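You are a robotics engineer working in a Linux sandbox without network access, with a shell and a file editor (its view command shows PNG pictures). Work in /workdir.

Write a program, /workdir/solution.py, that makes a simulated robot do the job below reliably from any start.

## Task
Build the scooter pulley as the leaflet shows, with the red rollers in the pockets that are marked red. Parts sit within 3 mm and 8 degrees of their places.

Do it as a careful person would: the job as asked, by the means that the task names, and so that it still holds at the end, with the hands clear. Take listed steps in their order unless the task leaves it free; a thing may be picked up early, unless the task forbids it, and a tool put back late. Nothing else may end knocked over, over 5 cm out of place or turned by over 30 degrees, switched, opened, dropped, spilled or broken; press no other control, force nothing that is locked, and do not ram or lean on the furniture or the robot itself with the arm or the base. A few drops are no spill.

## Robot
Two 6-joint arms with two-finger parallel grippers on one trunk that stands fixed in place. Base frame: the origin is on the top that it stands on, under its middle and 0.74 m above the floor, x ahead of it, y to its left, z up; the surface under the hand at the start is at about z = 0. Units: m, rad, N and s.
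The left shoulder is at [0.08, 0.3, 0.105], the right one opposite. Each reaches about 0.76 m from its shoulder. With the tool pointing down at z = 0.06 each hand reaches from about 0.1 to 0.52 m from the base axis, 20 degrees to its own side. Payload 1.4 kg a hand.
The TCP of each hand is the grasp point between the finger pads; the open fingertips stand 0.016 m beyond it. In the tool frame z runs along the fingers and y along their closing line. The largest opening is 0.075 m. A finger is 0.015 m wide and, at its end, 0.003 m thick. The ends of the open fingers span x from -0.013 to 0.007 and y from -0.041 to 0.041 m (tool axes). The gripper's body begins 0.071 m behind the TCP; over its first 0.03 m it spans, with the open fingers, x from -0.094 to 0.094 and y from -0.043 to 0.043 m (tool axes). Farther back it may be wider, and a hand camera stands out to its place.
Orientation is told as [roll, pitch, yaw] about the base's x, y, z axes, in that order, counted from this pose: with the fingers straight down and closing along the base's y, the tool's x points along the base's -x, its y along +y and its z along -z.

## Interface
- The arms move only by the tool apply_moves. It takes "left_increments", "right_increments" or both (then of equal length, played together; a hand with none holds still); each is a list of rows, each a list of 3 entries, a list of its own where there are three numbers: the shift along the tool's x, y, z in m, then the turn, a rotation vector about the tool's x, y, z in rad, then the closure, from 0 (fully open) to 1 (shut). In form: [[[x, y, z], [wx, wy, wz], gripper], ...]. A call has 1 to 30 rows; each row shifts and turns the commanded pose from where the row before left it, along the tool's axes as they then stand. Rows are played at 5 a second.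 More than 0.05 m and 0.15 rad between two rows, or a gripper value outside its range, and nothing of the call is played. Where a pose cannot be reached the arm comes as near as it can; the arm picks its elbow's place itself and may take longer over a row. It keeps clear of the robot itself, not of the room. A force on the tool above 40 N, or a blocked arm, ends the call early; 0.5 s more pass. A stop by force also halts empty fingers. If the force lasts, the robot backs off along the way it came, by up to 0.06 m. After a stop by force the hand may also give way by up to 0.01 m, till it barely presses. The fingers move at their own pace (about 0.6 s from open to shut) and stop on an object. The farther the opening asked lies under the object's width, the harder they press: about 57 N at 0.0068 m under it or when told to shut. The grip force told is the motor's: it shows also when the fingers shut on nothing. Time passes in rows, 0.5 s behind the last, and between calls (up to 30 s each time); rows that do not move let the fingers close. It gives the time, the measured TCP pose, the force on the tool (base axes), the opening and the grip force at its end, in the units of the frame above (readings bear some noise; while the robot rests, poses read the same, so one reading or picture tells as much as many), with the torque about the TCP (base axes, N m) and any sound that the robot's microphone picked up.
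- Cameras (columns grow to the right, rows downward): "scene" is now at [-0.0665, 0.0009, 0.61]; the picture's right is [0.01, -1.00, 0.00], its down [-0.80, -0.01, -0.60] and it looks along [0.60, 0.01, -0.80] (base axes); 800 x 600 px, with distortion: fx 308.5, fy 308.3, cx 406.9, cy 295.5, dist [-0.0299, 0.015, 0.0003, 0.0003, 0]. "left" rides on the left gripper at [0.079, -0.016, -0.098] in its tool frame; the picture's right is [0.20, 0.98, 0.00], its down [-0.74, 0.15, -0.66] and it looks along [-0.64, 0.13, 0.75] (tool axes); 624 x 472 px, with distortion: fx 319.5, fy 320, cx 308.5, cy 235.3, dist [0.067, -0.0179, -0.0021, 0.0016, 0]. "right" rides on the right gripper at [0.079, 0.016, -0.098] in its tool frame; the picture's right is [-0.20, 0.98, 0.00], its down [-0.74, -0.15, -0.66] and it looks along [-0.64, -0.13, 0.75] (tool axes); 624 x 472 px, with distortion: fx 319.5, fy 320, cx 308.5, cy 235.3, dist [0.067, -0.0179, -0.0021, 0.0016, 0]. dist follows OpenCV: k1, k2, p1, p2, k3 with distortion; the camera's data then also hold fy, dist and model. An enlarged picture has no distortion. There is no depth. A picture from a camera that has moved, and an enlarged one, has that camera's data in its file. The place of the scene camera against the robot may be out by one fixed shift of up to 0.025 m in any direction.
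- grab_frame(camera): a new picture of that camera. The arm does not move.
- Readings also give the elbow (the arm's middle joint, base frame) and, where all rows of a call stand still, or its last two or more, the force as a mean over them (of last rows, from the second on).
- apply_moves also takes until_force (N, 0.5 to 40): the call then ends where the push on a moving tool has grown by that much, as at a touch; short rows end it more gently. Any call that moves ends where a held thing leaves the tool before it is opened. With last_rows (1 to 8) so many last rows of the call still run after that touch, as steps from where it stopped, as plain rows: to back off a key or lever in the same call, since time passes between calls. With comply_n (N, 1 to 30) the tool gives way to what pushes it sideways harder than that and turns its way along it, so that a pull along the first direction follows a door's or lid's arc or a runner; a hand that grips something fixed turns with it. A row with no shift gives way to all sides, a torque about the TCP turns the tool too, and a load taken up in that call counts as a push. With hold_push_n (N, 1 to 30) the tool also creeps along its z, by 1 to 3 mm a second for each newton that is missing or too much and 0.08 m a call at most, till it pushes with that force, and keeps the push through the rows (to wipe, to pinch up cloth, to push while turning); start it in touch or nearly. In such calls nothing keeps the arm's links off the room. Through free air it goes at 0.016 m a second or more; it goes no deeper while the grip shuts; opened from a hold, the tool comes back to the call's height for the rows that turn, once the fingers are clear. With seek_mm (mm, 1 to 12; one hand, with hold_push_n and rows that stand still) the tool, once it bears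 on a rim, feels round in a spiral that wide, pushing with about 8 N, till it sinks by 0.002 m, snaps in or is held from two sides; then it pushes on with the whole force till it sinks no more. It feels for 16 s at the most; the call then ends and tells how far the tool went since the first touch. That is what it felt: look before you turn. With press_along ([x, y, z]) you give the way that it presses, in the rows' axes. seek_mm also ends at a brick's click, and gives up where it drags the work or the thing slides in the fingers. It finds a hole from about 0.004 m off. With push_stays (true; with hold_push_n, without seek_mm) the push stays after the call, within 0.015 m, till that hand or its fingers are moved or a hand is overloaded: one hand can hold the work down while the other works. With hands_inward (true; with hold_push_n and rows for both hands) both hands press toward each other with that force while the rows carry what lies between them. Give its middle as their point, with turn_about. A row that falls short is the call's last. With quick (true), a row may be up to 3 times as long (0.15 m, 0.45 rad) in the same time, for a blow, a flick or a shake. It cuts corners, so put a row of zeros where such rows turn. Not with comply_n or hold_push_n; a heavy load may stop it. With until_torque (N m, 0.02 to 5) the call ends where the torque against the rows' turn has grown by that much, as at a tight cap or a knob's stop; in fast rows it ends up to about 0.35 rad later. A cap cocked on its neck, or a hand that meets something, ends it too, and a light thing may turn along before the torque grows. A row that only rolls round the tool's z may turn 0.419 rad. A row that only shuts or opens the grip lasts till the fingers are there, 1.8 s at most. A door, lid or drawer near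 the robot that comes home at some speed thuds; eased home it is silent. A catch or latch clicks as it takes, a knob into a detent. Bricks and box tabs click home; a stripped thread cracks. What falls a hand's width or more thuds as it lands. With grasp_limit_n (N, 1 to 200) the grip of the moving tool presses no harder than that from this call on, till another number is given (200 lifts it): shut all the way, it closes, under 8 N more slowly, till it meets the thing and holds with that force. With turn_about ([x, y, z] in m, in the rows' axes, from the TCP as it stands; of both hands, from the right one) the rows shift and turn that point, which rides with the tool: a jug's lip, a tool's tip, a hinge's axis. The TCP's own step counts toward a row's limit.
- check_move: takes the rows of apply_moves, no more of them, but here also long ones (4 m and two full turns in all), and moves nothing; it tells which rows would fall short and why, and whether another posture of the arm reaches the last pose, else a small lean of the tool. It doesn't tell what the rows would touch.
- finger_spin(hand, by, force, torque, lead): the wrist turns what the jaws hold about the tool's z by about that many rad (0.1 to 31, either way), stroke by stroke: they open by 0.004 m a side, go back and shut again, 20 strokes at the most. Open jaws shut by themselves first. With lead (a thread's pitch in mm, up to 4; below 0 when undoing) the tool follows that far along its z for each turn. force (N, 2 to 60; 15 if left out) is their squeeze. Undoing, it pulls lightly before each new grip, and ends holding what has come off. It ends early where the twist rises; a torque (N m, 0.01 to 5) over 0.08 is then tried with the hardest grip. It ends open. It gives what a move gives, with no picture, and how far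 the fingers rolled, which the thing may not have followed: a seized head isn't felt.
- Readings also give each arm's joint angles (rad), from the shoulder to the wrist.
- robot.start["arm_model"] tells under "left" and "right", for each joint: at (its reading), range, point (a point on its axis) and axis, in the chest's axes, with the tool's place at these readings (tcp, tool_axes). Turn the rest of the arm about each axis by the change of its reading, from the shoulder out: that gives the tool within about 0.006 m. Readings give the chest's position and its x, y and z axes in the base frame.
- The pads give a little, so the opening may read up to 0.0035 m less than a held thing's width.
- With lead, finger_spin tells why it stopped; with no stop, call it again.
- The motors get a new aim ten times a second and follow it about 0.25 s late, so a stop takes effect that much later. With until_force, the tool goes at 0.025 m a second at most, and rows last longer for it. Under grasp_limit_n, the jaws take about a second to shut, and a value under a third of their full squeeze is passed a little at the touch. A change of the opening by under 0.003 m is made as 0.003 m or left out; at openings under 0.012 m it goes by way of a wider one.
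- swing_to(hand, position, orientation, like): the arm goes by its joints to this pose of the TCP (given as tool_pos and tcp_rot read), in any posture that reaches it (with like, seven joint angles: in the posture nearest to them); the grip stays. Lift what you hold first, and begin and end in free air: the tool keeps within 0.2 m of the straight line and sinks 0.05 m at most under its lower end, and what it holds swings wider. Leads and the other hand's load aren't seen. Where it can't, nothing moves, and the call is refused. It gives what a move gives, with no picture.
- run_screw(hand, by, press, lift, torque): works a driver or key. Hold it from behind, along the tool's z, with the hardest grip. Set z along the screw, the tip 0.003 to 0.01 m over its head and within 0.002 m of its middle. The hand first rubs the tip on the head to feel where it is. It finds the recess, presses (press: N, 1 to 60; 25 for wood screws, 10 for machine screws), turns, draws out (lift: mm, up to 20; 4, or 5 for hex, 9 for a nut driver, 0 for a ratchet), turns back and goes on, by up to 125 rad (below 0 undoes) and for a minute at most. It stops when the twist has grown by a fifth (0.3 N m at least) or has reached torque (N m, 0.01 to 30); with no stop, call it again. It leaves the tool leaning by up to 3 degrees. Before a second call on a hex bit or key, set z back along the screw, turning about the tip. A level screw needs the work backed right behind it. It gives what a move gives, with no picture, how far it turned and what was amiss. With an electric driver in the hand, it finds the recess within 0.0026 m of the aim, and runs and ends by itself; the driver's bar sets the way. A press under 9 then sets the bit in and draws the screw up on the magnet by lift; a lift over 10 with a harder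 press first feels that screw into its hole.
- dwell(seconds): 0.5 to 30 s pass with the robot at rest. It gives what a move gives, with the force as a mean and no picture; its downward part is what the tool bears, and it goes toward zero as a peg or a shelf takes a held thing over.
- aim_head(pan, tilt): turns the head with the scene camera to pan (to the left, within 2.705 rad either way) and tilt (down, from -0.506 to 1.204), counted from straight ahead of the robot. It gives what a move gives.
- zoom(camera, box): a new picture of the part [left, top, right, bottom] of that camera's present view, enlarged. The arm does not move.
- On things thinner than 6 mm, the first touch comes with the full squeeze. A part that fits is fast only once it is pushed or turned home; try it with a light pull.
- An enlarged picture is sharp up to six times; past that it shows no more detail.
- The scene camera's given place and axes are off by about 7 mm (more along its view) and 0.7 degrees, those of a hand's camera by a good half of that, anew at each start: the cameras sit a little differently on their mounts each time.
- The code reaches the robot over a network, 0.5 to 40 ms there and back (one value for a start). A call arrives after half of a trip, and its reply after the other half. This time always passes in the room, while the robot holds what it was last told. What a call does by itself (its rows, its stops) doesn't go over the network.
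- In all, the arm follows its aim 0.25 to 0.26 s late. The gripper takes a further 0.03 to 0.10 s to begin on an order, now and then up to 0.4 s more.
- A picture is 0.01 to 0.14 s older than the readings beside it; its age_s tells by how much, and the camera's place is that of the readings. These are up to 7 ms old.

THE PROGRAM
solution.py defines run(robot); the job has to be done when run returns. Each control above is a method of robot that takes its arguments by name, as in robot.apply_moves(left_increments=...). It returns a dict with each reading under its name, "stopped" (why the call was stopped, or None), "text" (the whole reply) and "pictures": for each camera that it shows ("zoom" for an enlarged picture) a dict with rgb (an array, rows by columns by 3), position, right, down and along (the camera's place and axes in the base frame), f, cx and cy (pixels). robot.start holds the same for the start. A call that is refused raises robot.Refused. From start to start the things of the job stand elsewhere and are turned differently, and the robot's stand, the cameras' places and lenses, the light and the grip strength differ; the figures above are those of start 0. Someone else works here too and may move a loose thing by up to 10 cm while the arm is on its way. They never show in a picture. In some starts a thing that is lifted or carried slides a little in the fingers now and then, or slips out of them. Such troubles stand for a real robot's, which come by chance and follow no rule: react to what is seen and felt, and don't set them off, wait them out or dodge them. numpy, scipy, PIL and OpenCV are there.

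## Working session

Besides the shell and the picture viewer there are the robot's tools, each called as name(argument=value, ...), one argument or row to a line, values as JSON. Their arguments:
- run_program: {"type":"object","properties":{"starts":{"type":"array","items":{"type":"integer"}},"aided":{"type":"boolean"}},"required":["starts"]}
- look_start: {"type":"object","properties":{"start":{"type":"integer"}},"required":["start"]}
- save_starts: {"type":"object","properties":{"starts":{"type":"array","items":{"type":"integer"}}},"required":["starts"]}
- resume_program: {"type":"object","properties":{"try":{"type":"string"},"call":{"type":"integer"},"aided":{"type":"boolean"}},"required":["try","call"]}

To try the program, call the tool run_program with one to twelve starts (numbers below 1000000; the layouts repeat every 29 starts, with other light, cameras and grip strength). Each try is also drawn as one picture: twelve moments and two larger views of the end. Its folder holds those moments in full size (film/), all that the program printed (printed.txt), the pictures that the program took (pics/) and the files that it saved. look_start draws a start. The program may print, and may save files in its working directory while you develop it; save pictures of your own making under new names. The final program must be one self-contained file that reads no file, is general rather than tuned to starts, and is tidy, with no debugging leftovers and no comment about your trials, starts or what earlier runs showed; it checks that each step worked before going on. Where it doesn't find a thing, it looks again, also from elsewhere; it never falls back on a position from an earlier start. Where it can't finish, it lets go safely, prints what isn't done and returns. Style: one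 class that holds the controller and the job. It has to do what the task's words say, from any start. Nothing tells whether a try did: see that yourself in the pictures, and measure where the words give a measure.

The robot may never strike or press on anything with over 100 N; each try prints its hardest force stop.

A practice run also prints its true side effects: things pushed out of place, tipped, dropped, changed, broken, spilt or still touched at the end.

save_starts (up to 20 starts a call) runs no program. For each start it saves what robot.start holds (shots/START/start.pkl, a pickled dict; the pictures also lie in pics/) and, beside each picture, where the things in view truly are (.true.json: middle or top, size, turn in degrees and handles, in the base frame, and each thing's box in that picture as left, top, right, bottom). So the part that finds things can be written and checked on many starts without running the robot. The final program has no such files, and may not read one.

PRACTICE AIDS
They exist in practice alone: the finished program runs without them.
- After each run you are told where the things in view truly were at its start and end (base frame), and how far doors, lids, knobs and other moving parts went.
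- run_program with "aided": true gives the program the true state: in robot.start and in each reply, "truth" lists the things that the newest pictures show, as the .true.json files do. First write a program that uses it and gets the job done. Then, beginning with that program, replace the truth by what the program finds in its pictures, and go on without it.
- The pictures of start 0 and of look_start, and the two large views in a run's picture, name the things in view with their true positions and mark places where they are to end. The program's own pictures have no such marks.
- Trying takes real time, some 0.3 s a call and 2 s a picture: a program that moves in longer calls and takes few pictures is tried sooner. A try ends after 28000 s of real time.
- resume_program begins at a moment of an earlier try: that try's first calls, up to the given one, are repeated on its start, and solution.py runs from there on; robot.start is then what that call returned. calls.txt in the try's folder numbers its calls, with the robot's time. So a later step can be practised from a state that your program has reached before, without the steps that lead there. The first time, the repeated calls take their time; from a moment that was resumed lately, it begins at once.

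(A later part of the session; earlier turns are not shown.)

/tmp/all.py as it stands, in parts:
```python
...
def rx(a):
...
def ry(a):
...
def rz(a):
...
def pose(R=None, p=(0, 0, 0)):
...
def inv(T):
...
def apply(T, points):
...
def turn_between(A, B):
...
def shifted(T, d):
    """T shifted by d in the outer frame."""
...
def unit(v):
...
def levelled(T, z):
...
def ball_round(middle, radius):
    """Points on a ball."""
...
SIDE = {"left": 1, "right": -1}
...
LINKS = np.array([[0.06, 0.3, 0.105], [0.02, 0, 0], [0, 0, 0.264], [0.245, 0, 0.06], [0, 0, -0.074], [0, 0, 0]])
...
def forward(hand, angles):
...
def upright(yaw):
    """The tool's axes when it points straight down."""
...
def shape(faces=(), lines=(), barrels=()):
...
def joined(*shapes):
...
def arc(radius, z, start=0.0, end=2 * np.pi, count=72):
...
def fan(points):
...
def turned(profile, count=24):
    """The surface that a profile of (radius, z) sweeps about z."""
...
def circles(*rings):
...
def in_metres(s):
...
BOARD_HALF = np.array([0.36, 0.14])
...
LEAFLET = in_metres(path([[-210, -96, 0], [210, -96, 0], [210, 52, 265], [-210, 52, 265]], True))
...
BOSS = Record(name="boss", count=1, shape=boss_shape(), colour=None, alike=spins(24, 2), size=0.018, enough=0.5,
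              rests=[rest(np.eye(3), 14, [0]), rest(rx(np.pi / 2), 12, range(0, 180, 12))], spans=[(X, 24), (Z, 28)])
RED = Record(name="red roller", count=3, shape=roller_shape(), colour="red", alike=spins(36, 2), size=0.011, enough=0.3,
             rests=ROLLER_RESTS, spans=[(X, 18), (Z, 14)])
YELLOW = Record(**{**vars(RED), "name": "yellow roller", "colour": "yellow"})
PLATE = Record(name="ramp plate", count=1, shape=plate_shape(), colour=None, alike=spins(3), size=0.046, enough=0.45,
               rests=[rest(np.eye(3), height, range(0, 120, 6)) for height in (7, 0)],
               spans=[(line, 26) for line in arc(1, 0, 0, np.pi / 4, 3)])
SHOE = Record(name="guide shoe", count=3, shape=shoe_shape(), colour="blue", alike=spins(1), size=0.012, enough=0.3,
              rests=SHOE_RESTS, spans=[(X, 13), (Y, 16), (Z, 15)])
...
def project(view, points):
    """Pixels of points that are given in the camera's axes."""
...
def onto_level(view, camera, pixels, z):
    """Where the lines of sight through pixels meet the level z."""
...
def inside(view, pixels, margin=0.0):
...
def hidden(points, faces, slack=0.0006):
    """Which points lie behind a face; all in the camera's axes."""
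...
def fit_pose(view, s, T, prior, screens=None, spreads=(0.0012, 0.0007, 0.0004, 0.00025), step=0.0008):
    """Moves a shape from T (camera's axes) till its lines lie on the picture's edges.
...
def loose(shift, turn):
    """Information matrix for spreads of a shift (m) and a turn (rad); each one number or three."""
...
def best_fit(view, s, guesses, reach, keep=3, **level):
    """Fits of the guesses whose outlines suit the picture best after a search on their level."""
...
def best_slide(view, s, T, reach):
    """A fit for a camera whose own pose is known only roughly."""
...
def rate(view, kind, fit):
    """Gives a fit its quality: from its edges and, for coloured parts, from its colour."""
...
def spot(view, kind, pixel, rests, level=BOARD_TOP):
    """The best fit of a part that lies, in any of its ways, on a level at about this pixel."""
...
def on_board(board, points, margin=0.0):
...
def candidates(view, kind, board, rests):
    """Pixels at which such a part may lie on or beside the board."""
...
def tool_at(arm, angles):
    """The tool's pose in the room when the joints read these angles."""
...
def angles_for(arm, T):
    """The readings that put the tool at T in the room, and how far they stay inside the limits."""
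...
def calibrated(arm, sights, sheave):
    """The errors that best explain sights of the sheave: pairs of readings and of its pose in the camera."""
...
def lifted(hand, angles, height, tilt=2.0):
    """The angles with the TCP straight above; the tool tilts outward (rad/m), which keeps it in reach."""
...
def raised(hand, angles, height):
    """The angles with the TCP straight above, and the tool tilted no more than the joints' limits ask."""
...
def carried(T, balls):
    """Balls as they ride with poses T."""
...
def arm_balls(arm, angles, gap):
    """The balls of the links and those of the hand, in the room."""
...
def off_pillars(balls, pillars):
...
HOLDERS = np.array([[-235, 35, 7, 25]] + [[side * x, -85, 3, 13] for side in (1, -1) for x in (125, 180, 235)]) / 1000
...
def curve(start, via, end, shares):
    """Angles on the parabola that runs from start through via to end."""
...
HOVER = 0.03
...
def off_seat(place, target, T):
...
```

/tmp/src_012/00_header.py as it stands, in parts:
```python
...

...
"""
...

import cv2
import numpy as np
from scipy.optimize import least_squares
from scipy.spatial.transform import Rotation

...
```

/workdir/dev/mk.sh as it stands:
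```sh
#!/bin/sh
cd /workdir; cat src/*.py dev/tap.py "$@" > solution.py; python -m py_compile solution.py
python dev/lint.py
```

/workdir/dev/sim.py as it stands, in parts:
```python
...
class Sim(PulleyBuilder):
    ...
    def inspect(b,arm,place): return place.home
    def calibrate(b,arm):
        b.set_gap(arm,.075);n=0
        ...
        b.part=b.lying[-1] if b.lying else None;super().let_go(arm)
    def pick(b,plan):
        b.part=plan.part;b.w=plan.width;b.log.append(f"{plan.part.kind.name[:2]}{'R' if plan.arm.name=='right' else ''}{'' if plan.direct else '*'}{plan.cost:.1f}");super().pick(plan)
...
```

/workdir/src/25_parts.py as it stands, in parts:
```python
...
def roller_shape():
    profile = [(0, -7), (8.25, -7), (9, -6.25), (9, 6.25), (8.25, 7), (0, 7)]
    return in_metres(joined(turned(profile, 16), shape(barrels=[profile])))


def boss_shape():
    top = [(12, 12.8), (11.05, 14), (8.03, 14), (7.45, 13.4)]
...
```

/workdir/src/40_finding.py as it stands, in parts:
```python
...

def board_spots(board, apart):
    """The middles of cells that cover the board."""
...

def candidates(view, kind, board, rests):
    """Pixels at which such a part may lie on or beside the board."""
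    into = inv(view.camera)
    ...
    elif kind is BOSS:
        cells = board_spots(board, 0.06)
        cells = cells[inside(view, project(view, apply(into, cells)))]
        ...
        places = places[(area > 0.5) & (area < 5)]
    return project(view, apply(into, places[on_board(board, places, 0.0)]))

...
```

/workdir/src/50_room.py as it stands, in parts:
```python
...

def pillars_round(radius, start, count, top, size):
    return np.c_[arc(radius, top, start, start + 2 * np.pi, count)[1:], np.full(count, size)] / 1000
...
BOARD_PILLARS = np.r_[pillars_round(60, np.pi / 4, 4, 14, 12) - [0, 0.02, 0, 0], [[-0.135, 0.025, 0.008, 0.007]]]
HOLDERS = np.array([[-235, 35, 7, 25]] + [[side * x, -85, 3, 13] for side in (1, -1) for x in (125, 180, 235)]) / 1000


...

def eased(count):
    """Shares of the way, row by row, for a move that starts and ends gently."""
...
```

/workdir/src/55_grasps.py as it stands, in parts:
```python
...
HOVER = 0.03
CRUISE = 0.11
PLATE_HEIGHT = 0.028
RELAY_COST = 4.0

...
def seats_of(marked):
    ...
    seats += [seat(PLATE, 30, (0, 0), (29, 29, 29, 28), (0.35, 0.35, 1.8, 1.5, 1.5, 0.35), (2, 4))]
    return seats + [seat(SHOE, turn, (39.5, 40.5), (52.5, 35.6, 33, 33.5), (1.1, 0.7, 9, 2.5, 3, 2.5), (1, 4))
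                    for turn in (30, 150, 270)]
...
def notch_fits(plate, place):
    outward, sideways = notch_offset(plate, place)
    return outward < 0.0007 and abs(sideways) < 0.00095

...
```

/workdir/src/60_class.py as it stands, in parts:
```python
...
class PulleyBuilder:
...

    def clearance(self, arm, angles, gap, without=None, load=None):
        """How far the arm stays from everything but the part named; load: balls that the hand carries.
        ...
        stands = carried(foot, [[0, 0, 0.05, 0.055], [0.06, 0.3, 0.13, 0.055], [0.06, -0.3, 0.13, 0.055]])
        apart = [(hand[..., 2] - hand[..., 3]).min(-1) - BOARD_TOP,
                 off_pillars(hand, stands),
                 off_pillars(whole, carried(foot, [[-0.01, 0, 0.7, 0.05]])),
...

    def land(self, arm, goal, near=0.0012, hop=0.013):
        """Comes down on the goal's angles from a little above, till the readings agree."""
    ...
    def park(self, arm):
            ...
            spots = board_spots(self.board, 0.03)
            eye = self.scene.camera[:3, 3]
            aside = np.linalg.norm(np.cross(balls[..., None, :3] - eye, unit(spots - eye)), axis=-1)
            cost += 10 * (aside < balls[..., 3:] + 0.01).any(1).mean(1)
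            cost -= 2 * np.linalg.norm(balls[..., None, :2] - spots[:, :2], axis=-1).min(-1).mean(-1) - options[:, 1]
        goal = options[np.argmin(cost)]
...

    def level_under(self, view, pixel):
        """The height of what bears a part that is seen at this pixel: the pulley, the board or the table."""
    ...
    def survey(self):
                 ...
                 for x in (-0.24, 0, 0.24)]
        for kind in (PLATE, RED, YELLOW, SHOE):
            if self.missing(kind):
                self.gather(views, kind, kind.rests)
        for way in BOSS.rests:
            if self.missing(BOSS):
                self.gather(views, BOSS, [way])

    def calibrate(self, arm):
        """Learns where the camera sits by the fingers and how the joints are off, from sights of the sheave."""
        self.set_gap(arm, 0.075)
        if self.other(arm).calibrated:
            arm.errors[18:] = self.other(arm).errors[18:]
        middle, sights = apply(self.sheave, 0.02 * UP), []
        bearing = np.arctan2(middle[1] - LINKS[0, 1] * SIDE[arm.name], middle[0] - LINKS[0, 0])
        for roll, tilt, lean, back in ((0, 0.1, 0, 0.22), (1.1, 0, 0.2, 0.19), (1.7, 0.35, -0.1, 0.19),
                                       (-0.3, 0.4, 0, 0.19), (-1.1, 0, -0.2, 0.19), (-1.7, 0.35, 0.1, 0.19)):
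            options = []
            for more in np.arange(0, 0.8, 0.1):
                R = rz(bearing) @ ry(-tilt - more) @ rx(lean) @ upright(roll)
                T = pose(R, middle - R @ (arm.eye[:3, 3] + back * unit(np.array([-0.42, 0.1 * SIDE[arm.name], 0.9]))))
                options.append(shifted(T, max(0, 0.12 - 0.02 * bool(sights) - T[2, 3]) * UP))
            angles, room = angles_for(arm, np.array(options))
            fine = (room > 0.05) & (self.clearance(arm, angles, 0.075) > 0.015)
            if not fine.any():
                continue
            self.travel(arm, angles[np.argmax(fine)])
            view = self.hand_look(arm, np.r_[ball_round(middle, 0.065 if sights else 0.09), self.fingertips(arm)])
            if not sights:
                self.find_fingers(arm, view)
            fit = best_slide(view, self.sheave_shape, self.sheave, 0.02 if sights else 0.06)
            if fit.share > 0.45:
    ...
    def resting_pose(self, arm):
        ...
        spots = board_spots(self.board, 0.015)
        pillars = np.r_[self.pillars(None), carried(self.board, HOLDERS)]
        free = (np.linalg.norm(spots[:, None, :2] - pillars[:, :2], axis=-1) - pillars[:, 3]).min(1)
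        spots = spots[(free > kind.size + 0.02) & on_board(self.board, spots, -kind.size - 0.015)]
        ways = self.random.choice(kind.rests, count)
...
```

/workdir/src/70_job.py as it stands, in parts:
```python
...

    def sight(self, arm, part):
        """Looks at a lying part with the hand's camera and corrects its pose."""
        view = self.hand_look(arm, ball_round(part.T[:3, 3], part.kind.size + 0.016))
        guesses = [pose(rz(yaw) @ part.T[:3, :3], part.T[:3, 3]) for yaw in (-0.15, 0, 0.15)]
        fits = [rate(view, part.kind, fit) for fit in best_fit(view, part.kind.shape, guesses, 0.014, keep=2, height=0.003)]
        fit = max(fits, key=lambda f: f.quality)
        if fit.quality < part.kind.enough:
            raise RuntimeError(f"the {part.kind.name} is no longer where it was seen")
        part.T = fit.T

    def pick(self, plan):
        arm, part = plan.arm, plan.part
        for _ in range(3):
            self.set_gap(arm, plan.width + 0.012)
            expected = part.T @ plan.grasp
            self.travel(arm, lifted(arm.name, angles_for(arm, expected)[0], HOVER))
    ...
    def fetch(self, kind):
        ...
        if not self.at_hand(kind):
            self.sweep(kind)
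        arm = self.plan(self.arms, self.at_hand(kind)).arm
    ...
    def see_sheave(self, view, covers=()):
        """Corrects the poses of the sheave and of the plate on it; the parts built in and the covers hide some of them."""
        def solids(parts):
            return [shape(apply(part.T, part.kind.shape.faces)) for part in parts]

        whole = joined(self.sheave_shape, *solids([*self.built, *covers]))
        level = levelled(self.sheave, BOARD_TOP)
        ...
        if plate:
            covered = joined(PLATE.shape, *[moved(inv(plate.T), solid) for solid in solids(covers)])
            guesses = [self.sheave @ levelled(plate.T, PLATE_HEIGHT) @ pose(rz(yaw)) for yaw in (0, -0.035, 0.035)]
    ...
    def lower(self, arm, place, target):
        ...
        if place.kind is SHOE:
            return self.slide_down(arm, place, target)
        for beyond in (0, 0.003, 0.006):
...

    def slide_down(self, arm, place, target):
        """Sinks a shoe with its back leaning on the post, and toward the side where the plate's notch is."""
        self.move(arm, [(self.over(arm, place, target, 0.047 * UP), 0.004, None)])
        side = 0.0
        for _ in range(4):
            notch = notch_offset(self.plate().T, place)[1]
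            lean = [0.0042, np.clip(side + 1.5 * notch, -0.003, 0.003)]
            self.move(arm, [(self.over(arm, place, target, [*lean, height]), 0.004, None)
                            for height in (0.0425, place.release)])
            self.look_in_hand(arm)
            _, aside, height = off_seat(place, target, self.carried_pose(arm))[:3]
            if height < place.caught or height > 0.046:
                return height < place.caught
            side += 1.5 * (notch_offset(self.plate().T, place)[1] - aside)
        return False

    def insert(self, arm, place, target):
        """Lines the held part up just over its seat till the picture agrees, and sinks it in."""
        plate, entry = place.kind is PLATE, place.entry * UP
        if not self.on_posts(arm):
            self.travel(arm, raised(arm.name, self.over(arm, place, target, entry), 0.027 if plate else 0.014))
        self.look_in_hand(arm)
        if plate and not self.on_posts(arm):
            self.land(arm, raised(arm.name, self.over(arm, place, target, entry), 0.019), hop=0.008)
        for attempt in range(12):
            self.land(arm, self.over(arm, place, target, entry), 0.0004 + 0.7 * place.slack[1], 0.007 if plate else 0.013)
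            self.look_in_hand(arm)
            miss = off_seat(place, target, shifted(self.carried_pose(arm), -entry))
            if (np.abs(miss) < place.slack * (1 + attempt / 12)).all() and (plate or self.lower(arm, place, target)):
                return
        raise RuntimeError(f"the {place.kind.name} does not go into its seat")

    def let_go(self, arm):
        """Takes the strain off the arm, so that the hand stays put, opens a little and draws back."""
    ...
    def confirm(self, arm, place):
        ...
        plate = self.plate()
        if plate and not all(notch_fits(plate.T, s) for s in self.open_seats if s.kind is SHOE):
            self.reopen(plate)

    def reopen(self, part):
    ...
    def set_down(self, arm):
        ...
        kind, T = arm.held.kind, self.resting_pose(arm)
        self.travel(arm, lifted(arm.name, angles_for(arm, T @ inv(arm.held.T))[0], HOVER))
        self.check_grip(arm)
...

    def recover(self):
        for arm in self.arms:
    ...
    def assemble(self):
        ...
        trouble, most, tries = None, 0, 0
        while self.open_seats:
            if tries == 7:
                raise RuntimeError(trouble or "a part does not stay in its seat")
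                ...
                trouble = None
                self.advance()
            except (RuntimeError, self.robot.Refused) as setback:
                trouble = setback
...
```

View /tmp/m.png

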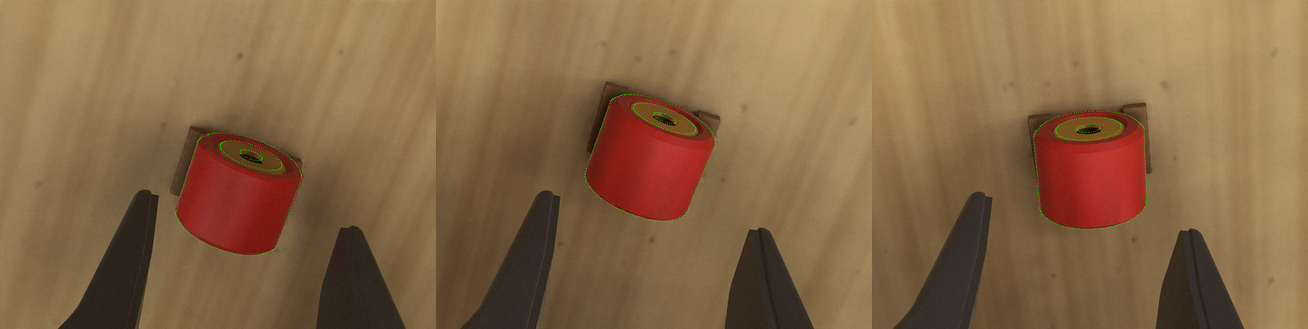

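```bash
cd /workdir && cat >> /tmp/t.py <<'E'
for v,T in zip(V,P):
    f=fit_pose(v,build(),T,loose(.002,.02));r=np.hypot(*f.points[:,:2].T)
    print([ (round(c,1),round(fit_pose(v,build(c,1.9),f.T,loose(.0002,.002),spreads=(.00015,)).share,2)) for c in np.arange(5,6.2,.2)],[ (round(c,1),round(fit_pose(v,build(5.5,c),f.T,loose(.0002,.002),spreads=(.00015,)).share,2)) for c in np.arange(1.5,2.6,.25)])
E
python /tmp/t.py | tail -4 | sed 's/np.float64//g'
```

```text
[((5.0), 0.71), ((5.2), 0.72), ((5.4), 0.74), ((5.6), 0.75), ((5.8), 0.74), ((6.0), 0.71), ((6.2), 0.7)] [((1.5), 0.74), ((1.8), 0.75), ((2.0), 0.76), ((2.2), 0.76), ((2.5), 0.75)]
[((5.0), 0.77), ((5.2), 0.8), ((5.4), 0.83), ((5.6), 0.85), ((5.8), 0.84), ((6.0), 0.81), ((6.2), 0.78)] [((1.5), 0.84), ((1.8), 0.83), ((2.0), 0.84), ((2.2), 0.85), ((2.5), 0.84)]
[((5.0), 0.76), ((5.2), 0.79), ((5.4), 0.81), ((5.6), 0.84), ((5.8), 0.84), ((6.0), 0.81), ((6.2), 0.77)] [((1.5), 0.82), ((1.8), 0.83), ((2.0), 0.83), ((2.2), 0.83), ((2.5), 0.84)]
[((5.0), 0.76), ((5.2), 0.79), ((5.4), 0.82), ((5.6), 0.84), ((5.8), 0.84), ((6.0), 0.82), ((6.2), 0.78)] [((1.5), 0.84), ((1.8), 0.84), ((2.0), 0.84), ((2.2), 0.84), ((2.5), 0.84)]
```

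```bash
cd /workdir && PYTHONPATH=dev python - <<'E'
from ed import *
sub(25,'''    return in_metres(joined(turned(profile, 16), shape(barrels=[profile])))


def boss''','''    core = circles(*[(radius, z) for radius in (2.1, 5.65) for z in (-7, 7)])
    return in_metres(joined(turned(profile, 16), core, shape(barrels=[profile])))


def boss''')
sub('src/00_header.py','''from scipy.optimize import least_squares
''','''from scipy.ndimage import gaussian_filter1d
from scipy.optimize import least_squares
from scipy.sparse.csgraph import dijkstra
from scipy.spatial import KDTree
''')
sub(50,'''HOLDERS = np.array([[-235, 35, 7, 25]] + [[side * x, -85, 3, 13] for side in (1, -1) for x in (125, 180, 235)]) / 1000
''','''HOLDERS = np.array([[-235, 35, 7, 25]] + [[x + dx, y, 3, 2.5] for x in (-235, -180, -125, 125, 180, 235)
                                          for dx in (-4.5, 0, 4.5) for y in (-93.5, -76.5)]) / 1000
''')
sub(50,'''def eased(count):''','''def beside_pillars(points, pillars):
    return (np.linalg.norm(points[:, None, :2] - pillars[:, :2], axis=-1) - pillars[:, 3]).min(1)


def resampled(points, lengths, count):
    """Points at even steps along a line whose pieces have these lengths."""
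    run = np.r_[0, np.cumsum(lengths + 1e-9)]
    return np.array([np.interp(np.linspace(0, run[-1], count), run, column) for column in points.T]).T


def open_route(board, pillars, start, end, size):
    """A way, seen from above, that keeps a part of this size over bare board wherever it can."""
    low, high = np.minimum(start, end) - 0.12, np.maximum(start, end) + 0.12
    cells = np.r_[[start, end], np.mgrid[low[0]:high[0]:0.004, low[1]:high[1]:0.004].reshape(2, -1).T]
    risk = 1 + 10 * (1 - beside_pillars(cells, pillars) / (size + 0.015)).clip(0, 1) ** 2
    risk += 5 * ~on_board(board, np.insert(cells, 2, BOARD_TOP, 1), -0.04)
    tree = KDTree(cells)
    links = tree.sparse_distance_matrix(tree, 0.0092, output_type="coo_matrix")
    links.data *= risk[links.row] + risk[links.col]
    onward, way = dijkstra(links, indices=1, return_predecessors=True)[1], [0]
    while way[-1] != 1:
        way.append(onward[way[-1]])
    return gaussian_filter1d(cells[[0] * 4 + way + [1] * 4], 1.0, axis=0)


def bearing_load(arm, angles, load, places):
    """Angles, with the wrist's posture as in those given, that bring a point of the tool's frame to places."""
    angles = np.array(np.broadcast_to(angles, places.shape[:-1] + (6,)))
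    for _ in range(4):
        T = tool_at(arm, angles)
        T[..., :3, 3] = places - T[..., :3, :3] @ load
        solved, room = angles_for(arm, T)
        angles[..., 0] = solved[..., 0]
    return solved, room


def eased(count):''')
sub(55,'''seat(SHOE, turn, (39.5, 40.5), (52.5, 35.6, 33, 33.5), (1.1, 0.7, 9, 2.5, 3, 2.5), (1, 4))''','''seat(SHOE, turn, (37.5, 40.5), (52.5, 35.6, 33, 33.5), (1.8, 0.7, 9, 2.5, 3, 2.5), (1, 4))''')
sub(55,'''    return outward < 0.0007 and abs(sideways) < 0.00095''','''    return outward < 0.0009 and abs(sideways) < 0.0012''')
sub(55,'''CRUISE = 0.11
''','''CRUISE = 0.11
SKIM = 0.008
''')
sub(60,'''        pillars = np.r_[self.pillars(None), carried(self.board, HOLDERS)]
        free = (np.linalg.norm(spots[:, None, :2] - pillars[:, :2], axis=-1) - pillars[:, 3]).min(1)
''','''        free = beside_pillars(spots, self.bumps())
''')
sub(60,'''    def clearance(self,''','''    def bumps(self):
        return np.r_[self.pillars(None), carried(self.board, HOLDERS)]

    def clearance(self,''')
sub(60,'''        apart = [(hand[..., 2] - hand[..., 3]).min(-1) - BOARD_TOP,
''','''        ground = BOARD_TOP * (self.board is None or on_board(self.board, hand[..., :3], hand[..., 3:] + 0.002))
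        apart = [(hand[..., 2] - hand[..., 3] - ground).min(-1),
''')
sub(60,'''    def land(self,''','''    def skim(self, arm, route, goal):
        """Angles that take the held part along a route as low as the arm clears everything; None where it can't."""
        load, balls = arm.held.T[:3, 3], load_balls(arm.held.kind, arm.held.T)
        lengths = np.linalg.norm(np.diff(route, axis=0), axis=1)
        count = int(lengths.sum() / 0.008) + 10
        route, run = resampled(route, lengths, count), np.linspace(0, lengths.sum(), count)
        postures = self.angles(arm) + np.r_[[[0]], eased(count - 1)] * (goal - self.angles(arm))
        heights = np.arange(0.02, 0.15, 0.004)
        places = np.stack([np.insert(route, 2, height, 1) for height in heights])
        angles, room = bearing_load(arm, postures, load, places)
        free = np.array([self.clearance(arm, level, self.gap(arm), load=balls) for level in angles]) > SKIM
        free &= off_pillars(carried(tool_at(arm, angles), balls), carried(self.board, HOLDERS)) > SKIM / 3
        lowest = heights[np.argmax(free & (room > 0.02), 0)]
        apart = (np.abs(run - run[:, None]) - 0.008).clip(0)
        angles, room = bearing_load(arm, postures, load, np.c_[route, (lowest - 1.5 * apart).max(1)])
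        if room.min() > 0.015 and self.clearance(arm, angles, self.gap(arm), load=balls).min() > SKIM / 2:
            return angles
        return None

    def carry(self, arm, goal):
        """Brings the held part to the goal's angles slowly and low, so that little happens if it slips out."""
        if arm.adrift:
            self.settle(arm)
        ends = np.array([(tool_at(arm, angles) @ arm.held.T)[:2, 3] for angles in (self.angles(arm), goal)])
        for route in (open_route(self.board, self.bumps(), *ends, arm.held.kind.size), ends):
            way = self.skim(arm, route, goal)
            if way is not None:
                self.follow(arm, np.r_[[self.angles(arm)], way, [goal]])
                self.settle(arm)
                return
        self.travel(arm, goal)

    def follow(self, arm, way):
        """Moves along a line of angles at a slow and even pace."""
        T = forward(arm.name, way)
        rows = np.maximum(np.linalg.norm(np.diff(T[:, :3, 3], axis=0), axis=1) / 0.009, turn_between(T[1:], T[:-1]) / 0.09)
        way = resampled(way, rows, int(rows.sum()) + 3)
        self.play(arm, (way + arm.bias + arm.lag * np.tanh(np.gradient(way, axis=0) / 0.002))[1:])

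    def land(self,''')
put(70,'sight','''
    def sight(self, arm, part):
        """Looks at a lying part with the hand's camera and corrects its pose."""
        kind = part.kind
        view = self.hand_look(arm, ball_round(part.T[:3, 3], kind.size + 0.016))
        guesses = [pose(rz(yaw) @ part.T[:3, :3], part.T[:3, 3]) for yaw in (-0.15, 0, 0.15)]
        fits = [rate(view, kind, fit) for fit in best_fit(view, kind.shape, guesses, 0.014, keep=2, height=0.003)]
        fit = max(fits, key=lambda f: f.quality)
        level = apply(part.T, kind.shape.faces)[..., 2].min()
        other = spot(view, kind, project(view, fit.seen[:3, 3]), kind.rests, level)
        fit = other if other.quality > 1.1 * fit.quality else fit
        if fit.quality < kind.enough:
            raise RuntimeError(f"the {kind.name} is no longer where it was seen")
        part.T = fit.T
''')
put(70,'slide_down','''
    def slide_down(self, arm, place, target):
        """Sinks a shoe with its back leaning on the post, and toward the side where the plate's notch is.

        Where the foot comes to bear on the plate instead, it draws the notch toward the post.
        """
        def go(*points):
            self.move(arm, [(self.over(arm, place, target, at), 0.004, None) for at in points])

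        go(0.046 * UP)
        side = 0.0
        for _ in range(5):
            lean = [0.0057, np.clip(side + 1.5 * notch_offset(self.plate().T, place)[1], -0.003, 0.003)]
            go([*lean, 0.0425])
            for beyond in (0.001, 0.004, 0.007):
                go([*lean, place.release - beyond])
                self.look_in_hand(arm)
                _, aside, height = off_seat(place, target, self.carried_pose(arm))[:3]
                if height < place.caught or height > 0.046:
                    return height < place.caught
                if self.plate().T[:3, 2] @ place.axes[:3, 0] > 0.018:
                    break
            outward, notch = notch_offset(self.plate().T, place)
            if outward > 0.0005:
                lean[0] = 0.0
            if abs(notch) > 0.0007:
                lean[1] = -0.002 * np.sign(notch)
            else:
                side += 1.5 * (notch - aside)
            go([*lean, 0.036 - beyond], [*lean, 0.0425])
            self.look_in_hand(arm)
        return False
''')
sub(70,"self.travel(arm, raised(arm.name, self.over(","self.carry(arm, raised(arm.name, self.over(")
sub(70,"self.travel(arm, lifted(arm.name, angles_for(arm, T @ inv(arm.held.T))[0], HOVER))","self.carry(arm, raised(arm.name, angles_for(arm, T @ inv(arm.held.T))[0], 0.012))")
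sub(70,'''        if plate and not all(notch_fits(plate.T, s) for s in self.open_seats if s.kind is SHOE):
            self.reopen(plate)
''','''        if part is plate and not all(notch_fits(plate.T, s) for s in self.seats_for(SHOE)):
            self.reopen(plate)
''')
E
sh dev/mk.sh
cat >> dev/sim.py <<'E'
E
PYTHONPATH=dev python - <<'E'
from ed import *
sub('dev/sim.py',"    def pick(b,plan):","""    def skim(b,arm,route,goal):
        w=super().skim(arm,route,goal)
        b.log.append('X' if w is None else f"h{np.median((tool_at(arm,w)@arm.held.T)[:,2,3])*1e3-15:.0f}");return w
    def pick(b,plan):""")
E
(python dev/sim.py 0 1 0 2 4 6  > /tmp/a.txt 2>&1 &  python dev/sim.py 0 1 13 16 17 19 > /tmp/b.txt 2>&1; wait); cat /tmp/a.txt /tmp/b.txt
```

```text
0 13s clr1 cal0 bo0.5 h41 re0.7 h24 re0.5 h21 re1.2 h21 ye0.5 h24 ye0.5 h21 ye1.1 h21 ra0.4 h25 gu0.4 h21 gu1.1 X X cal0 guR0.8 h21
2 15s clr-14 cal0 bo0.5 h48 re0.7 h24 re0.5 h21 re1.1 h21 ye0.6 h22 ye1.0 h21 ye1.3 h21 ra0.9 X X gu0.5 h25 gu0.7 h21 gu*5.5 h21 gu0.8 h21
4 12s clr1 cal0 bo0.5 h31 re0.6 h21 re0.6 h24 re1.0 h21 ye0.5 h21 ye0.5 h21 ye1.1 h21 ra0.3 h25 gu0.5 h21 gu0.4 h21 gu0.6 h21
6 12s clr1 cal0 bo0.5 h29 re0.6 h21 re0.6 h21 re1.0 h21 ye0.5 h60 ye0.5 h21 ye1.1 h21 ra0.3 h25 gu0.1 h51 gu0.4 h21 gu0.5 h21
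13 13s clr1 cal0 bo0.5 h41 re0.7 h24 re0.5 h21 re1.1 h21 ye0.6 h22 ye0.9 h21 ye1.5 h21 ra1.9 h25 gu0.6 h21 gu1.3 h21 gu*7.3 h21 gu0.7 h21
16 13s clr1 cal0 boR0.6 h29 reR0.6 h21 reR1.0 h21 reR1.0 h21 yeR0.6 h24 yeR0.5 h21 yeR1.1 h21 raR0.3 h21 guR0.5 h36 guR1.2 h21 guR*6.9 h21 guR0.8 h21
17 13s clr1 cal0 bo0.5 h49 re0.7 h24 re0.5 h21 re1.1 h21 ye0.6 h33 ye1.2 h21 ye1.4 h21 ra1.5 X X gu0.5 h21 gu0.7 h21 gu0.8 h24
19 14s clr1 cal0 bo0.5 h36 re0.6 h21 re0.6 h21 re1.0 h21 ye0.5 h57 ye0.5 h21 ye1.1 h21 ra0.3 h21 gu0.5 h37 gu0.7 h21 gu*4.4 h21 gu0.7 h65
```

```bash
cd /workdir && cat > /tmp/t.py <<'E'
__name__='x'
exec(open('/workdir/dev/sim.py').read())
import textwrap
src=textwrap.dedent(inspect.getsource(PulleyBuilder.skim)).replace("    if room.min()","    DBG(self,arm,locals())\n    if room.min()")
exec(src);PulleyBuilder.skim=skim
def DBG(b,arm,l):
    c=b.clearance(arm,l['angles'],b.gap(arm),load=l['balls'])
    if l['room'].min()<.015 or c.min()<.004 or np.median(l['lowest'])>.06:
        I=lambda x:' '.join(str(int(v)) for v in x[::2]*1e3)
        print(arm.held.kind.name,'roll',l['postures'][[0,-1],5].round(1),'\n low',I(l['lowest']-.015),'\n room',I(l['room']),'\n clr',I(c),'\n r',I(np.linalg.norm(l['route']-b.sheave[:2,3],axis=1)))
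for s in (2,0,6):
    st,things=shot(s);r=Fake(st);b=Sim(r);r.b=b;b.setup(things,np.random.default_rng(100*s),0);b.build()
E
python /tmp/t.py
```

```text
ramp plate roll [ 1.9 -1.3] 
 low 17 17 17 21 25 28 33 37 41 41 5 5 5 5 57 53 49 53 57 61 57 
 room 114 133 189 282 409 476 395 298 208 95 7 47 34 -11 25 106 164 199 225 256 277 
 clr 10 10 12 13 13 12 12 13 9 12 10 -4 -1 6 11 10 11 11 11 10 12 
 r 241 229 218 207 197 187 176 167 156 144 131 119 106 93 81 68 56 43 31 18 6
ramp plate roll [ 1.9 -1.3] 
 low 17 17 17 21 33 37 41 41 5 5 5 5 5 5 5 57 57 57 61 57 
 room 114 135 197 300 439 375 263 141 12 -21 28 29 -12 -15 9 94 162 216 243 273 
 clr 10 10 12 14 14 12 12 12 9 -8 -27 -28 -8 -5 6 8 11 10 11 12 
 r 241 228 216 204 191 179 167 154 142 129 117 105 92 80 68 55 43 30 18 6
The pulley is built.
guide shoe roll [1.7 0.8] 
 low 5 21 21 21 21 21 21 21 21 21 21 21 21 21 21 21 21 21 21 21 21 37 65 65 
 room 8 114 179 213 225 232 234 233 229 222 213 202 190 176 161 146 136 145 170 187 144 94 82 94 
 clr 8 9 8 8 8 8 9 9 9 9 9 8 8 9 9 9 8 8 9 12 19 15 11 10 
 r 189 179 167 155 144 134 125 116 108 101 96 92 90 89 91 94 97 98 95 89 81 68 56 43
guide shoe roll [1.7 0.8] 
 low 5 21 21 21 21 21 21 21 21 21 21 41 49 53 53 57 65 
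 room 8 89 136 167 188 201 208 212 213 214 161 107 96 103 113 94 94 
 clr 8 8 9 9 8 9 9 9 9 8 14 13 11 10 10 12 10 
 r 189 178 166 154 142 131 119 108 96 85 75 64 55 46 39 35 36
The pulley is built.
The pulley is built.
```

```bash
cd /workdir && PYTHONPATH=dev python - <<'E'
from ed import *
put(60,'skim','''
    def skim(self, arm, route, goal, tilt):
        """Angles that take the held part along a route as low as the arm clears everything; None where it can't.

        On the way the tool tilts outward by up to tilt, which keeps it in reach.
        """
        load, balls = arm.held.T[:3, 3], load_balls(arm.held.kind, arm.held.T)
        lengths = np.linalg.norm(np.diff(route, axis=0), axis=1)
        count = int(lengths.sum() / 0.008) + 10
        route, run = resampled(route, lengths, count), np.linspace(0, lengths.sum(), count)
        via = (self.angles(arm) + goal) / 2 - [0, tilt, 0, 0, 0, 0]
        postures = curve(self.angles(arm), via, goal, np.r_[[[0]], eased(count - 1)])
        heights = np.arange(0.02, 0.15, 0.004)
        angles, room = bearing_load(arm, postures, load, np.stack([np.insert(route, 2, height, 1) for height in heights]))
        free = np.array([self.clearance(arm, level, self.gap(arm), load=balls) for level in angles]) > SKIM
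        free &= off_pillars(carried(tool_at(arm, angles), balls), carried(self.board, HOLDERS)) > SKIM / 3
        lowest = heights[np.argmax(free, 0)]
        apart = (np.abs(run - run[:, None]) - 0.008).clip(0)
        angles, room = bearing_load(arm, postures, load, np.c_[route, (lowest - 1.5 * apart).max(1)])
        if room.min() > 0.005 and self.clearance(arm, angles, self.gap(arm), load=balls).min() > SKIM / 2:
            return angles
        return None
''')
sub(60,'''        for route in (open_route(self.board, self.bumps(), *ends, arm.held.kind.size), ends):
            way = self.skim(arm, route, goal)
            if way is not None:
                self.follow(arm, np.r_[[self.angles(arm)], way, [goal]])
                self.settle(arm)
                return
        self.travel(arm, goal)
''','''        routes = open_route(self.board, self.bumps(), *ends, arm.held.kind.size), ends
        for way in (self.skim(arm, route, goal, tilt) for route in routes for tilt in (0, 0.15, 0.3)):
            if way is not None:
                self.follow(arm, np.r_[[self.angles(arm)], way, [goal]])
                self.settle(arm)
                return
        self.travel(arm, goal)
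''')
sub('dev/sim.py',"def skim(b,arm,route,goal):\n        w=super().skim(arm,route,goal)","def skim(b,arm,*a):\n        w=super().skim(arm,*a)")
open('dev/tap.py','a').write('''
@after('skim')
def _(b,w,arm,*a):
    if w is None: say('  noskim')
''')
E
sh dev/mk.sh
(python dev/sim.py 0 1 0 2 3 5 7 8 9 > /tmp/a.txt 2>&1 &  python dev/sim.py 0 1 10 11 12 14 15 17 18 > /tmp/b.txt 2>&1; wait); cat /tmp/a.txt /tmp/b.txt | sed 's/ h2[0-9]//g'; python dev/t_survey.py 17:0 17:2 17:3
```

```text
0 13s clr1 cal0 bo0.5 h41 re0.7 re0.5 re1.2 ye0.5 ye0.5 ye1.1 ra0.4 gu0.4 gu1.1 cal0 guR0.8
2 14s clr-14 cal0 bo0.5 h48 re0.7 re0.5 re1.1 ye0.6 ye1.0 ye1.3 ra0.9 X h49 gu0.5 gu0.7 gu*5.5 gu0.8
3 13s clr-16 cal0 bo0.5 h57 re0.7 re0.5 re1.1 ye0.5 ye0.7 ye1.2 ra0.7 gu0.5 gu0.7 gu*4.7 gu0.7
5 12s clr0 cal0 bo0.5 h67 re0.7 re0.5 re1.1 ye0.5 ye0.7 ye1.3 ra0.7 gu0.5 gu0.8 gu2.5
7 12s clr1 cal0 bo0.5 h49 re0.7 re0.5 re1.1 ye0.5 ye0.6 ye1.1 ra0.6 gu0.7 gu0.6 gu*4.5 gu0.6
8 13s clr1 cal0 bo0.5 re0.6 re0.5 re1.1 ye0.5 ye0.5 ye1.1 ra0.5 gu0.5 gu0.9 gu1.0 X X X X X X
9 12s clr1 cal0 bo0.5 h49 re0.6 re0.6 re1.0 ye0.5 h61 ye0.5 ye1.1 ra0.3 gu0.3 gu0.5 gu0.7
10 13s clr1 cal0 bo0.5 h49 re0.6 re0.6 h57 re1.0 ye0.5 h61 ye0.5 ye1.1 ra0.3 gu0.5 gu0.5 gu0.6
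11 11s clr1 cal0 bo0.5 h49 re0.7 re0.5 re1.1 ye0.5 ye0.5 ye1.1 ra0.5 h17 gu0.5 gu0.6 gu0.6 h48
12 12s clr1 cal0 bo0.5 h52 re0.7 re0.5 re1.1 ye0.5 ye1.0 ye1.2 ra0.8 h37 gu0.3 gu0.5 gu1.2
14 13s clr1 cal0 bo0.5 h40 re0.7 re0.5 re1.1 ye0.6 ye1.0 ye1.3 ra0.9 X h49 gu0.5 h65 gu0.5 gu0.9
15 11s clr1 cal0 bo0.5 re0.6 re0.5 re1.1 ye0.5 ye0.5 ye1.1 ra0.5 gu0.4 gu0.6 gu0.7
17 12s clr1 cal0 bo0.5 h49 re0.7 re0.5 re1.1 ye0.6 h33 ye1.2 ye1.4 ra1.5 X h49 gu0.5 gu0.7 gu0.8
18 12s clr1 cal0 bo0.5 re0.6 re0.5 re1.1 ye0.5 ye0.6 ye1.1 ra0.5 gu0.1 h41 gu0.5 gu*4.5 gu0.8 X
17:0 6s ram0.71 red0.63/-1 red0.62/-1 red0.59/-1 yel0.75/2 yel0.74/1 yel0.74/2 gui0.52 gui0.47 gui0.47 bos0.70
17:2 6s ram0.71 red0.81/-0 red0.64/-0 red0.61/-0 yel0.81/-2 yel0.81/-3 yel0.80/-2 gui0.59 gui0.55 gui0.48 bos0.73
17:3 6s ram0.73 red0.87/-0 red0.61/-1 red0.55/-0 yel0.80/-1 yel0.79/-2 yel0.78/1 gui0.52 gui0.47 gui0.40 bos0.71
```

```bash
cd /workdir && PYTHONPATH=dev python - <<'E'
from ed import *
put(40,'board_spots','''
def board_spots(board, apart, margin=0.0):
    """The middles of cells that cover the board and a margin round it."""
    x, y = (np.linspace(-half, half, 2 * int(np.ceil(2 * half / apart)) + 1)[1::2] for half in BOARD_HALF + margin)
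    return apply(board, np.stack(np.meshgrid(x, y, [0]), -1).reshape(-1, 3))
''')
sub(40,'''def candidates(view, kind, board, rests):
    """Pixels at which such a part may lie on or beside the board."""''','''def candidates(view, kind, board, rests, margin):
    """Pixels at which such a part may lie on the board or within a margin round it."""''')
sub(40,"cells = board_spots(board, 0.06)","cells = board_spots(board, 0.06, margin)")
sub(40,"    return project(view, apply(into, places[on_board(board, places, 0.0)]))","""    places = apply(into, places[on_board(board, places, margin)])
    return project(view, places[~hidden(places, view.screens, 0.05)])""")
sub(50,'''def pillars_round(''','''def in_shade(eye, spots, balls):
    """Which spots the balls hide from the eye."""
    aside = np.linalg.norm(np.cross(balls[..., None, :3] - eye, unit(spots - eye)), axis=-1)
    return (aside < balls[..., 3:] + 0.01).any(-2)


def pillars_round(''')
sub(60,'''            eye = self.scene.camera[:3, 3]
            aside = np.linalg.norm(np.cross(balls[..., None, :3] - eye, unit(spots - eye)), axis=-1)
            cost += 10 * (aside < balls[..., 3:] + 0.01).any(1).mean(1)
''','''            cost += 10 * in_shade(self.scene.camera[:3, 3], spots, balls).mean(1)
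''')
put(60,'gather','''
    def solids(self, parts):
        """The faces of parts, in the sheave's frame."""
        return [shape(apply(part.T, part.kind.shape.faces)) for part in parts]

    def screened(self, view):
        """The view, told of the pulley and of the leaflet that stand in its way."""
        faces = np.r_[apply(self.sheave, joined(self.sheave_shape, *self.solids(self.built)).faces),
                      apply(self.leaflet, fan(LEAFLET.lines[:, 0]).faces)]
        return Record(**{**vars(view), "screens": np.r_[view.screens, apply(inv(view.camera), faces)]})

    def gather(self, views, kind, margin=0.0):
        """Adds the parts of a kind that pictures show lying about to the map."""
        for rests in [[way] for way in kind.rests] if kind is BOSS else [kind.rests]:
            found = []
            for view in map(self.screened, views if self.missing(kind) else []):
                pixels = []
                for pixel in candidates(view, kind, self.board, rests, margin):
                    place = onto_level(view, view.camera, pixel, BOARD_TOP + 0.012)[0]
                    whole = inside(view, project(view, apply(inv(view.camera), ball_round(place, kind.size)))).all()
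                    if whole and not self.known(view, kind, pixel):
                        pixels.append(pixel)
                found += [(spot(view, kind, pixel, rests, level), view)
                          for pixel in pixels[:kind.count + 4] for level in self.levels_under(view, kind, pixel)]
            for fit, view in sorted(found, key=lambda pair: -pair[0].quality):
                new = not self.known(view, kind, project(view, fit.seen[:3, 3]))
                if new and fit.quality > kind.enough and self.missing(kind) > 0:
                    self.lying.append(Record(kind=kind, T=fit.T, quality=fit.quality))
''')
put(60,'level_under','''
    def levels_under(self, view, kind, pixel):
        """The heights of what may bear a part that is seen at this pixel: the table, the board or the pulley."""
        tops = [0.031] if self.plate() else [0.043, 0.028] if kind is PLATE else [0.0225, 0.017, 0.01]
        return [BOARD_TOP * on_board(self.board, onto_level(view, view.camera, pixel, BOARD_TOP + 0.008)[0])] + [
            BOARD_TOP + top for top in tops if self.on_sheave(onto_level(view, view.camera, pixel, BOARD_TOP + top + 0.008)[0])]

    def on_sheave(self, point):
        return np.linalg.norm(point[:2] - self.sheave[:2, 3]) < 0.05
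''')
sub(60,'''        for kind in (PLATE, RED, YELLOW, SHOE):
            if self.missing(kind):
                self.gather(views, kind, kind.rests)
        for way in BOSS.rests:
            if self.missing(BOSS):
                self.gather(views, BOSS, [way])
''','''        for kind in (PLATE, RED, YELLOW, SHOE, BOSS):
            self.gather(views, kind)

    def search(self, kind):
        """Looks for a part that the survey doesn't show: on the table round the board, then with the hands' cameras."""
        eye = self.scene.camera[:3, 3]
        for cell in board_spots(self.board, 0.3, ASTRAY):
            if not self.at_hand(kind) and inside(self.scene, project(self.scene, apply(inv(self.scene.camera), cell))):
                self.gather([self.scene_look(cell + arc(0.2, 0, count=8))], kind, ASTRAY)
        cells = board_spots(self.board, 0.12, ASTRAY / 2)
        balls = np.concatenate([part for arm in self.arms for part in arm_balls(arm, self.angles(arm), self.gap(arm))])
        unseen = np.mean([in_shade(eye, cells + shift, balls) for shift in arc(0.05, 0, count=6)], 0)
        order = np.argsort(-2 * unseen - on_board(self.board, cells), kind="stable")
        for cell in [apply(self.sheave, 0.02 * UP), *cells[order]]:
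            if self.at_hand(kind):
                return
            arm = self.visit(cell)
            if arm:
                self.gather([self.hand_look(arm, cell + arc(0.1, 0, count=8))], kind, ASTRAY)
        if not self.at_hand(kind):
            raise RuntimeError(f"no {kind.name} is to be seen")

    def stations(self, arm, middle, roll, tilt=0.1, lean=0.0, back=0.2):
        """Angles, the least tilted first, from which the hand's camera sees a point and the arm keeps clear."""
        bearing = np.arctan2(middle[1] - LINKS[0, 1] * SIDE[arm.name], middle[0] - LINKS[0, 0])
        options = []
        for more in np.arange(0, 0.8, 0.1):
            R = rz(bearing) @ ry(-tilt - more) @ rx(lean) @ upright(roll)
            T = pose(R, middle - R @ (arm.eye[:3, 3] + back * unit(np.array([-0.42, 0.1 * SIDE[arm.name], 0.9]))))
            options.append(shifted(T, max(0, back - 0.09 - T[2, 3]) * UP))
        angles, room = angles_for(arm, np.array(options))
        return angles[(room > 0.05) & (self.clearance(arm, angles, 0.075) > 0.015)]

    def visit(self, middle):
        """Brings a hand's camera to where it sees a point; gives the arm, if one gets there."""
        for arm in sorted(self.arms, key=lambda arm: (arm is not self.working, not arm.calibrated)):
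            options = np.concatenate([self.stations(arm, middle, roll)[:1] for roll in np.arange(-1.5, 1.6, 0.5)])
            if len(options):
                self.engage(arm)
                self.set_gap(arm, 0.075)
                self.travel(arm, min(options, key=lambda angles: np.abs(angles - self.angles(arm)).sum()))
                return arm
        return None
''')
put(60,'calibrate','''
    def calibrate(self, arm):
        """Learns where the camera sits by the fingers and how the joints are off, from sights of the sheave."""
        self.set_gap(arm, 0.075)
        if self.other(arm).calibrated:
            arm.errors[18:] = self.other(arm).errors[18:]
        middle, sights = apply(self.sheave, 0.02 * UP), []
        whole = joined(self.sheave_shape, *self.solids(self.built))
        for stance in ((0, 0.1, 0, 0.215), (1.1, 0, 0.2, 0.19), (1.7, 0.35, -0.1, 0.19),
                       (-0.3, 0.4, 0, 0.19), (-1.1, 0, -0.2, 0.19), (-1.7, 0.35, 0.1, 0.19)):
            for angles in self.stations(arm, middle, *stance)[:1]:
                self.travel(arm, angles)
                view = self.hand_look(arm, np.r_[ball_round(middle, 0.065 if sights else 0.09), self.fingertips(arm)])
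                if not sights:
                    self.find_fingers(arm, view)
                fit = best_slide(view, whole, self.sheave, 0.02 if sights else 0.06)
                if fit.share > 0.45:
                    sights.append((self.angles(arm), fit.seen))
                    arm.errors = calibrated(arm, sights, levelled(self.sheave, BOARD_TOP))
        if len(sights) < 3:
            raise RuntimeError("the hand's camera does not find the sheave")
        arm.calibrated = True
''')
sub(55,"SKIM = 0.008\n","SKIM = 0.008\nASTRAY = 0.2\n")
put(70,'sweep','')
sub(70,"self.sweep(kind)","self.search(kind)")
sub(70,'''        def solids(parts):
            return [shape(apply(part.T, part.kind.shape.faces)) for part in parts]

''','')
s=open(F(70)).read().replace("*solids(","*self.solids(").replace("in solids(","in self.solids(");open(F(70),'w').write(s)
sub(70,"view = self.hand_look(arm, ball_round(part.T[:3, 3], kind.size + 0.016))","view = self.screened(self.hand_look(arm, ball_round(part.T[:3, 3], kind.size + 0.016)))")
sub(70,'''    def recover(self):''','''    def review(self):
        """Looks the finished pulley over; a shoe that has ridden up is to be fitted again."""
        arm = self.visit(apply(self.sheave, 0.02 * UP))
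        for part in [part for part in self.built if part.kind is SHOE]:
            part.T = self.inspect(arm, part.seat)
            if not seated(part.seat, part.T):
                self.reopen(part)

    def recover(self):''')
sub(70,'''        while self.open_seats:
            if tries == 7:''','''        while self.open_seats or trouble:
            if tries == 7:''')
sub(70,'''                self.advance()
''','''                if self.open_seats:
                    self.advance()
                if not self.open_seats:
                    self.review()
''')
E
sh dev/mk.sh; python dev/t_survey.py 17:0 17:2 17:3
```

```text
17:0 7s ram0.71 red0.63/-1 red0.62/-1 red0.59/-1 yel0.75/2 yel0.74/1 yel0.74/2 gui0.52 gui0.47 gui0.47 bos0.70
17:2 7s ram0.71 red0.81/-0 red0.64/-0 red0.61/-0 yel0.81/-2 yel0.81/-3 yel0.80/-2 gui0.59 gui0.55 gui0.48 bos0.73
17:3 7s ram0.73 red0.87/-0 red0.61/-1 red0.55/-0 yel0.80/-1 yel0.79/-2 yel0.78/1 gui0.52 gui0.47 gui0.40 bos0.71
```

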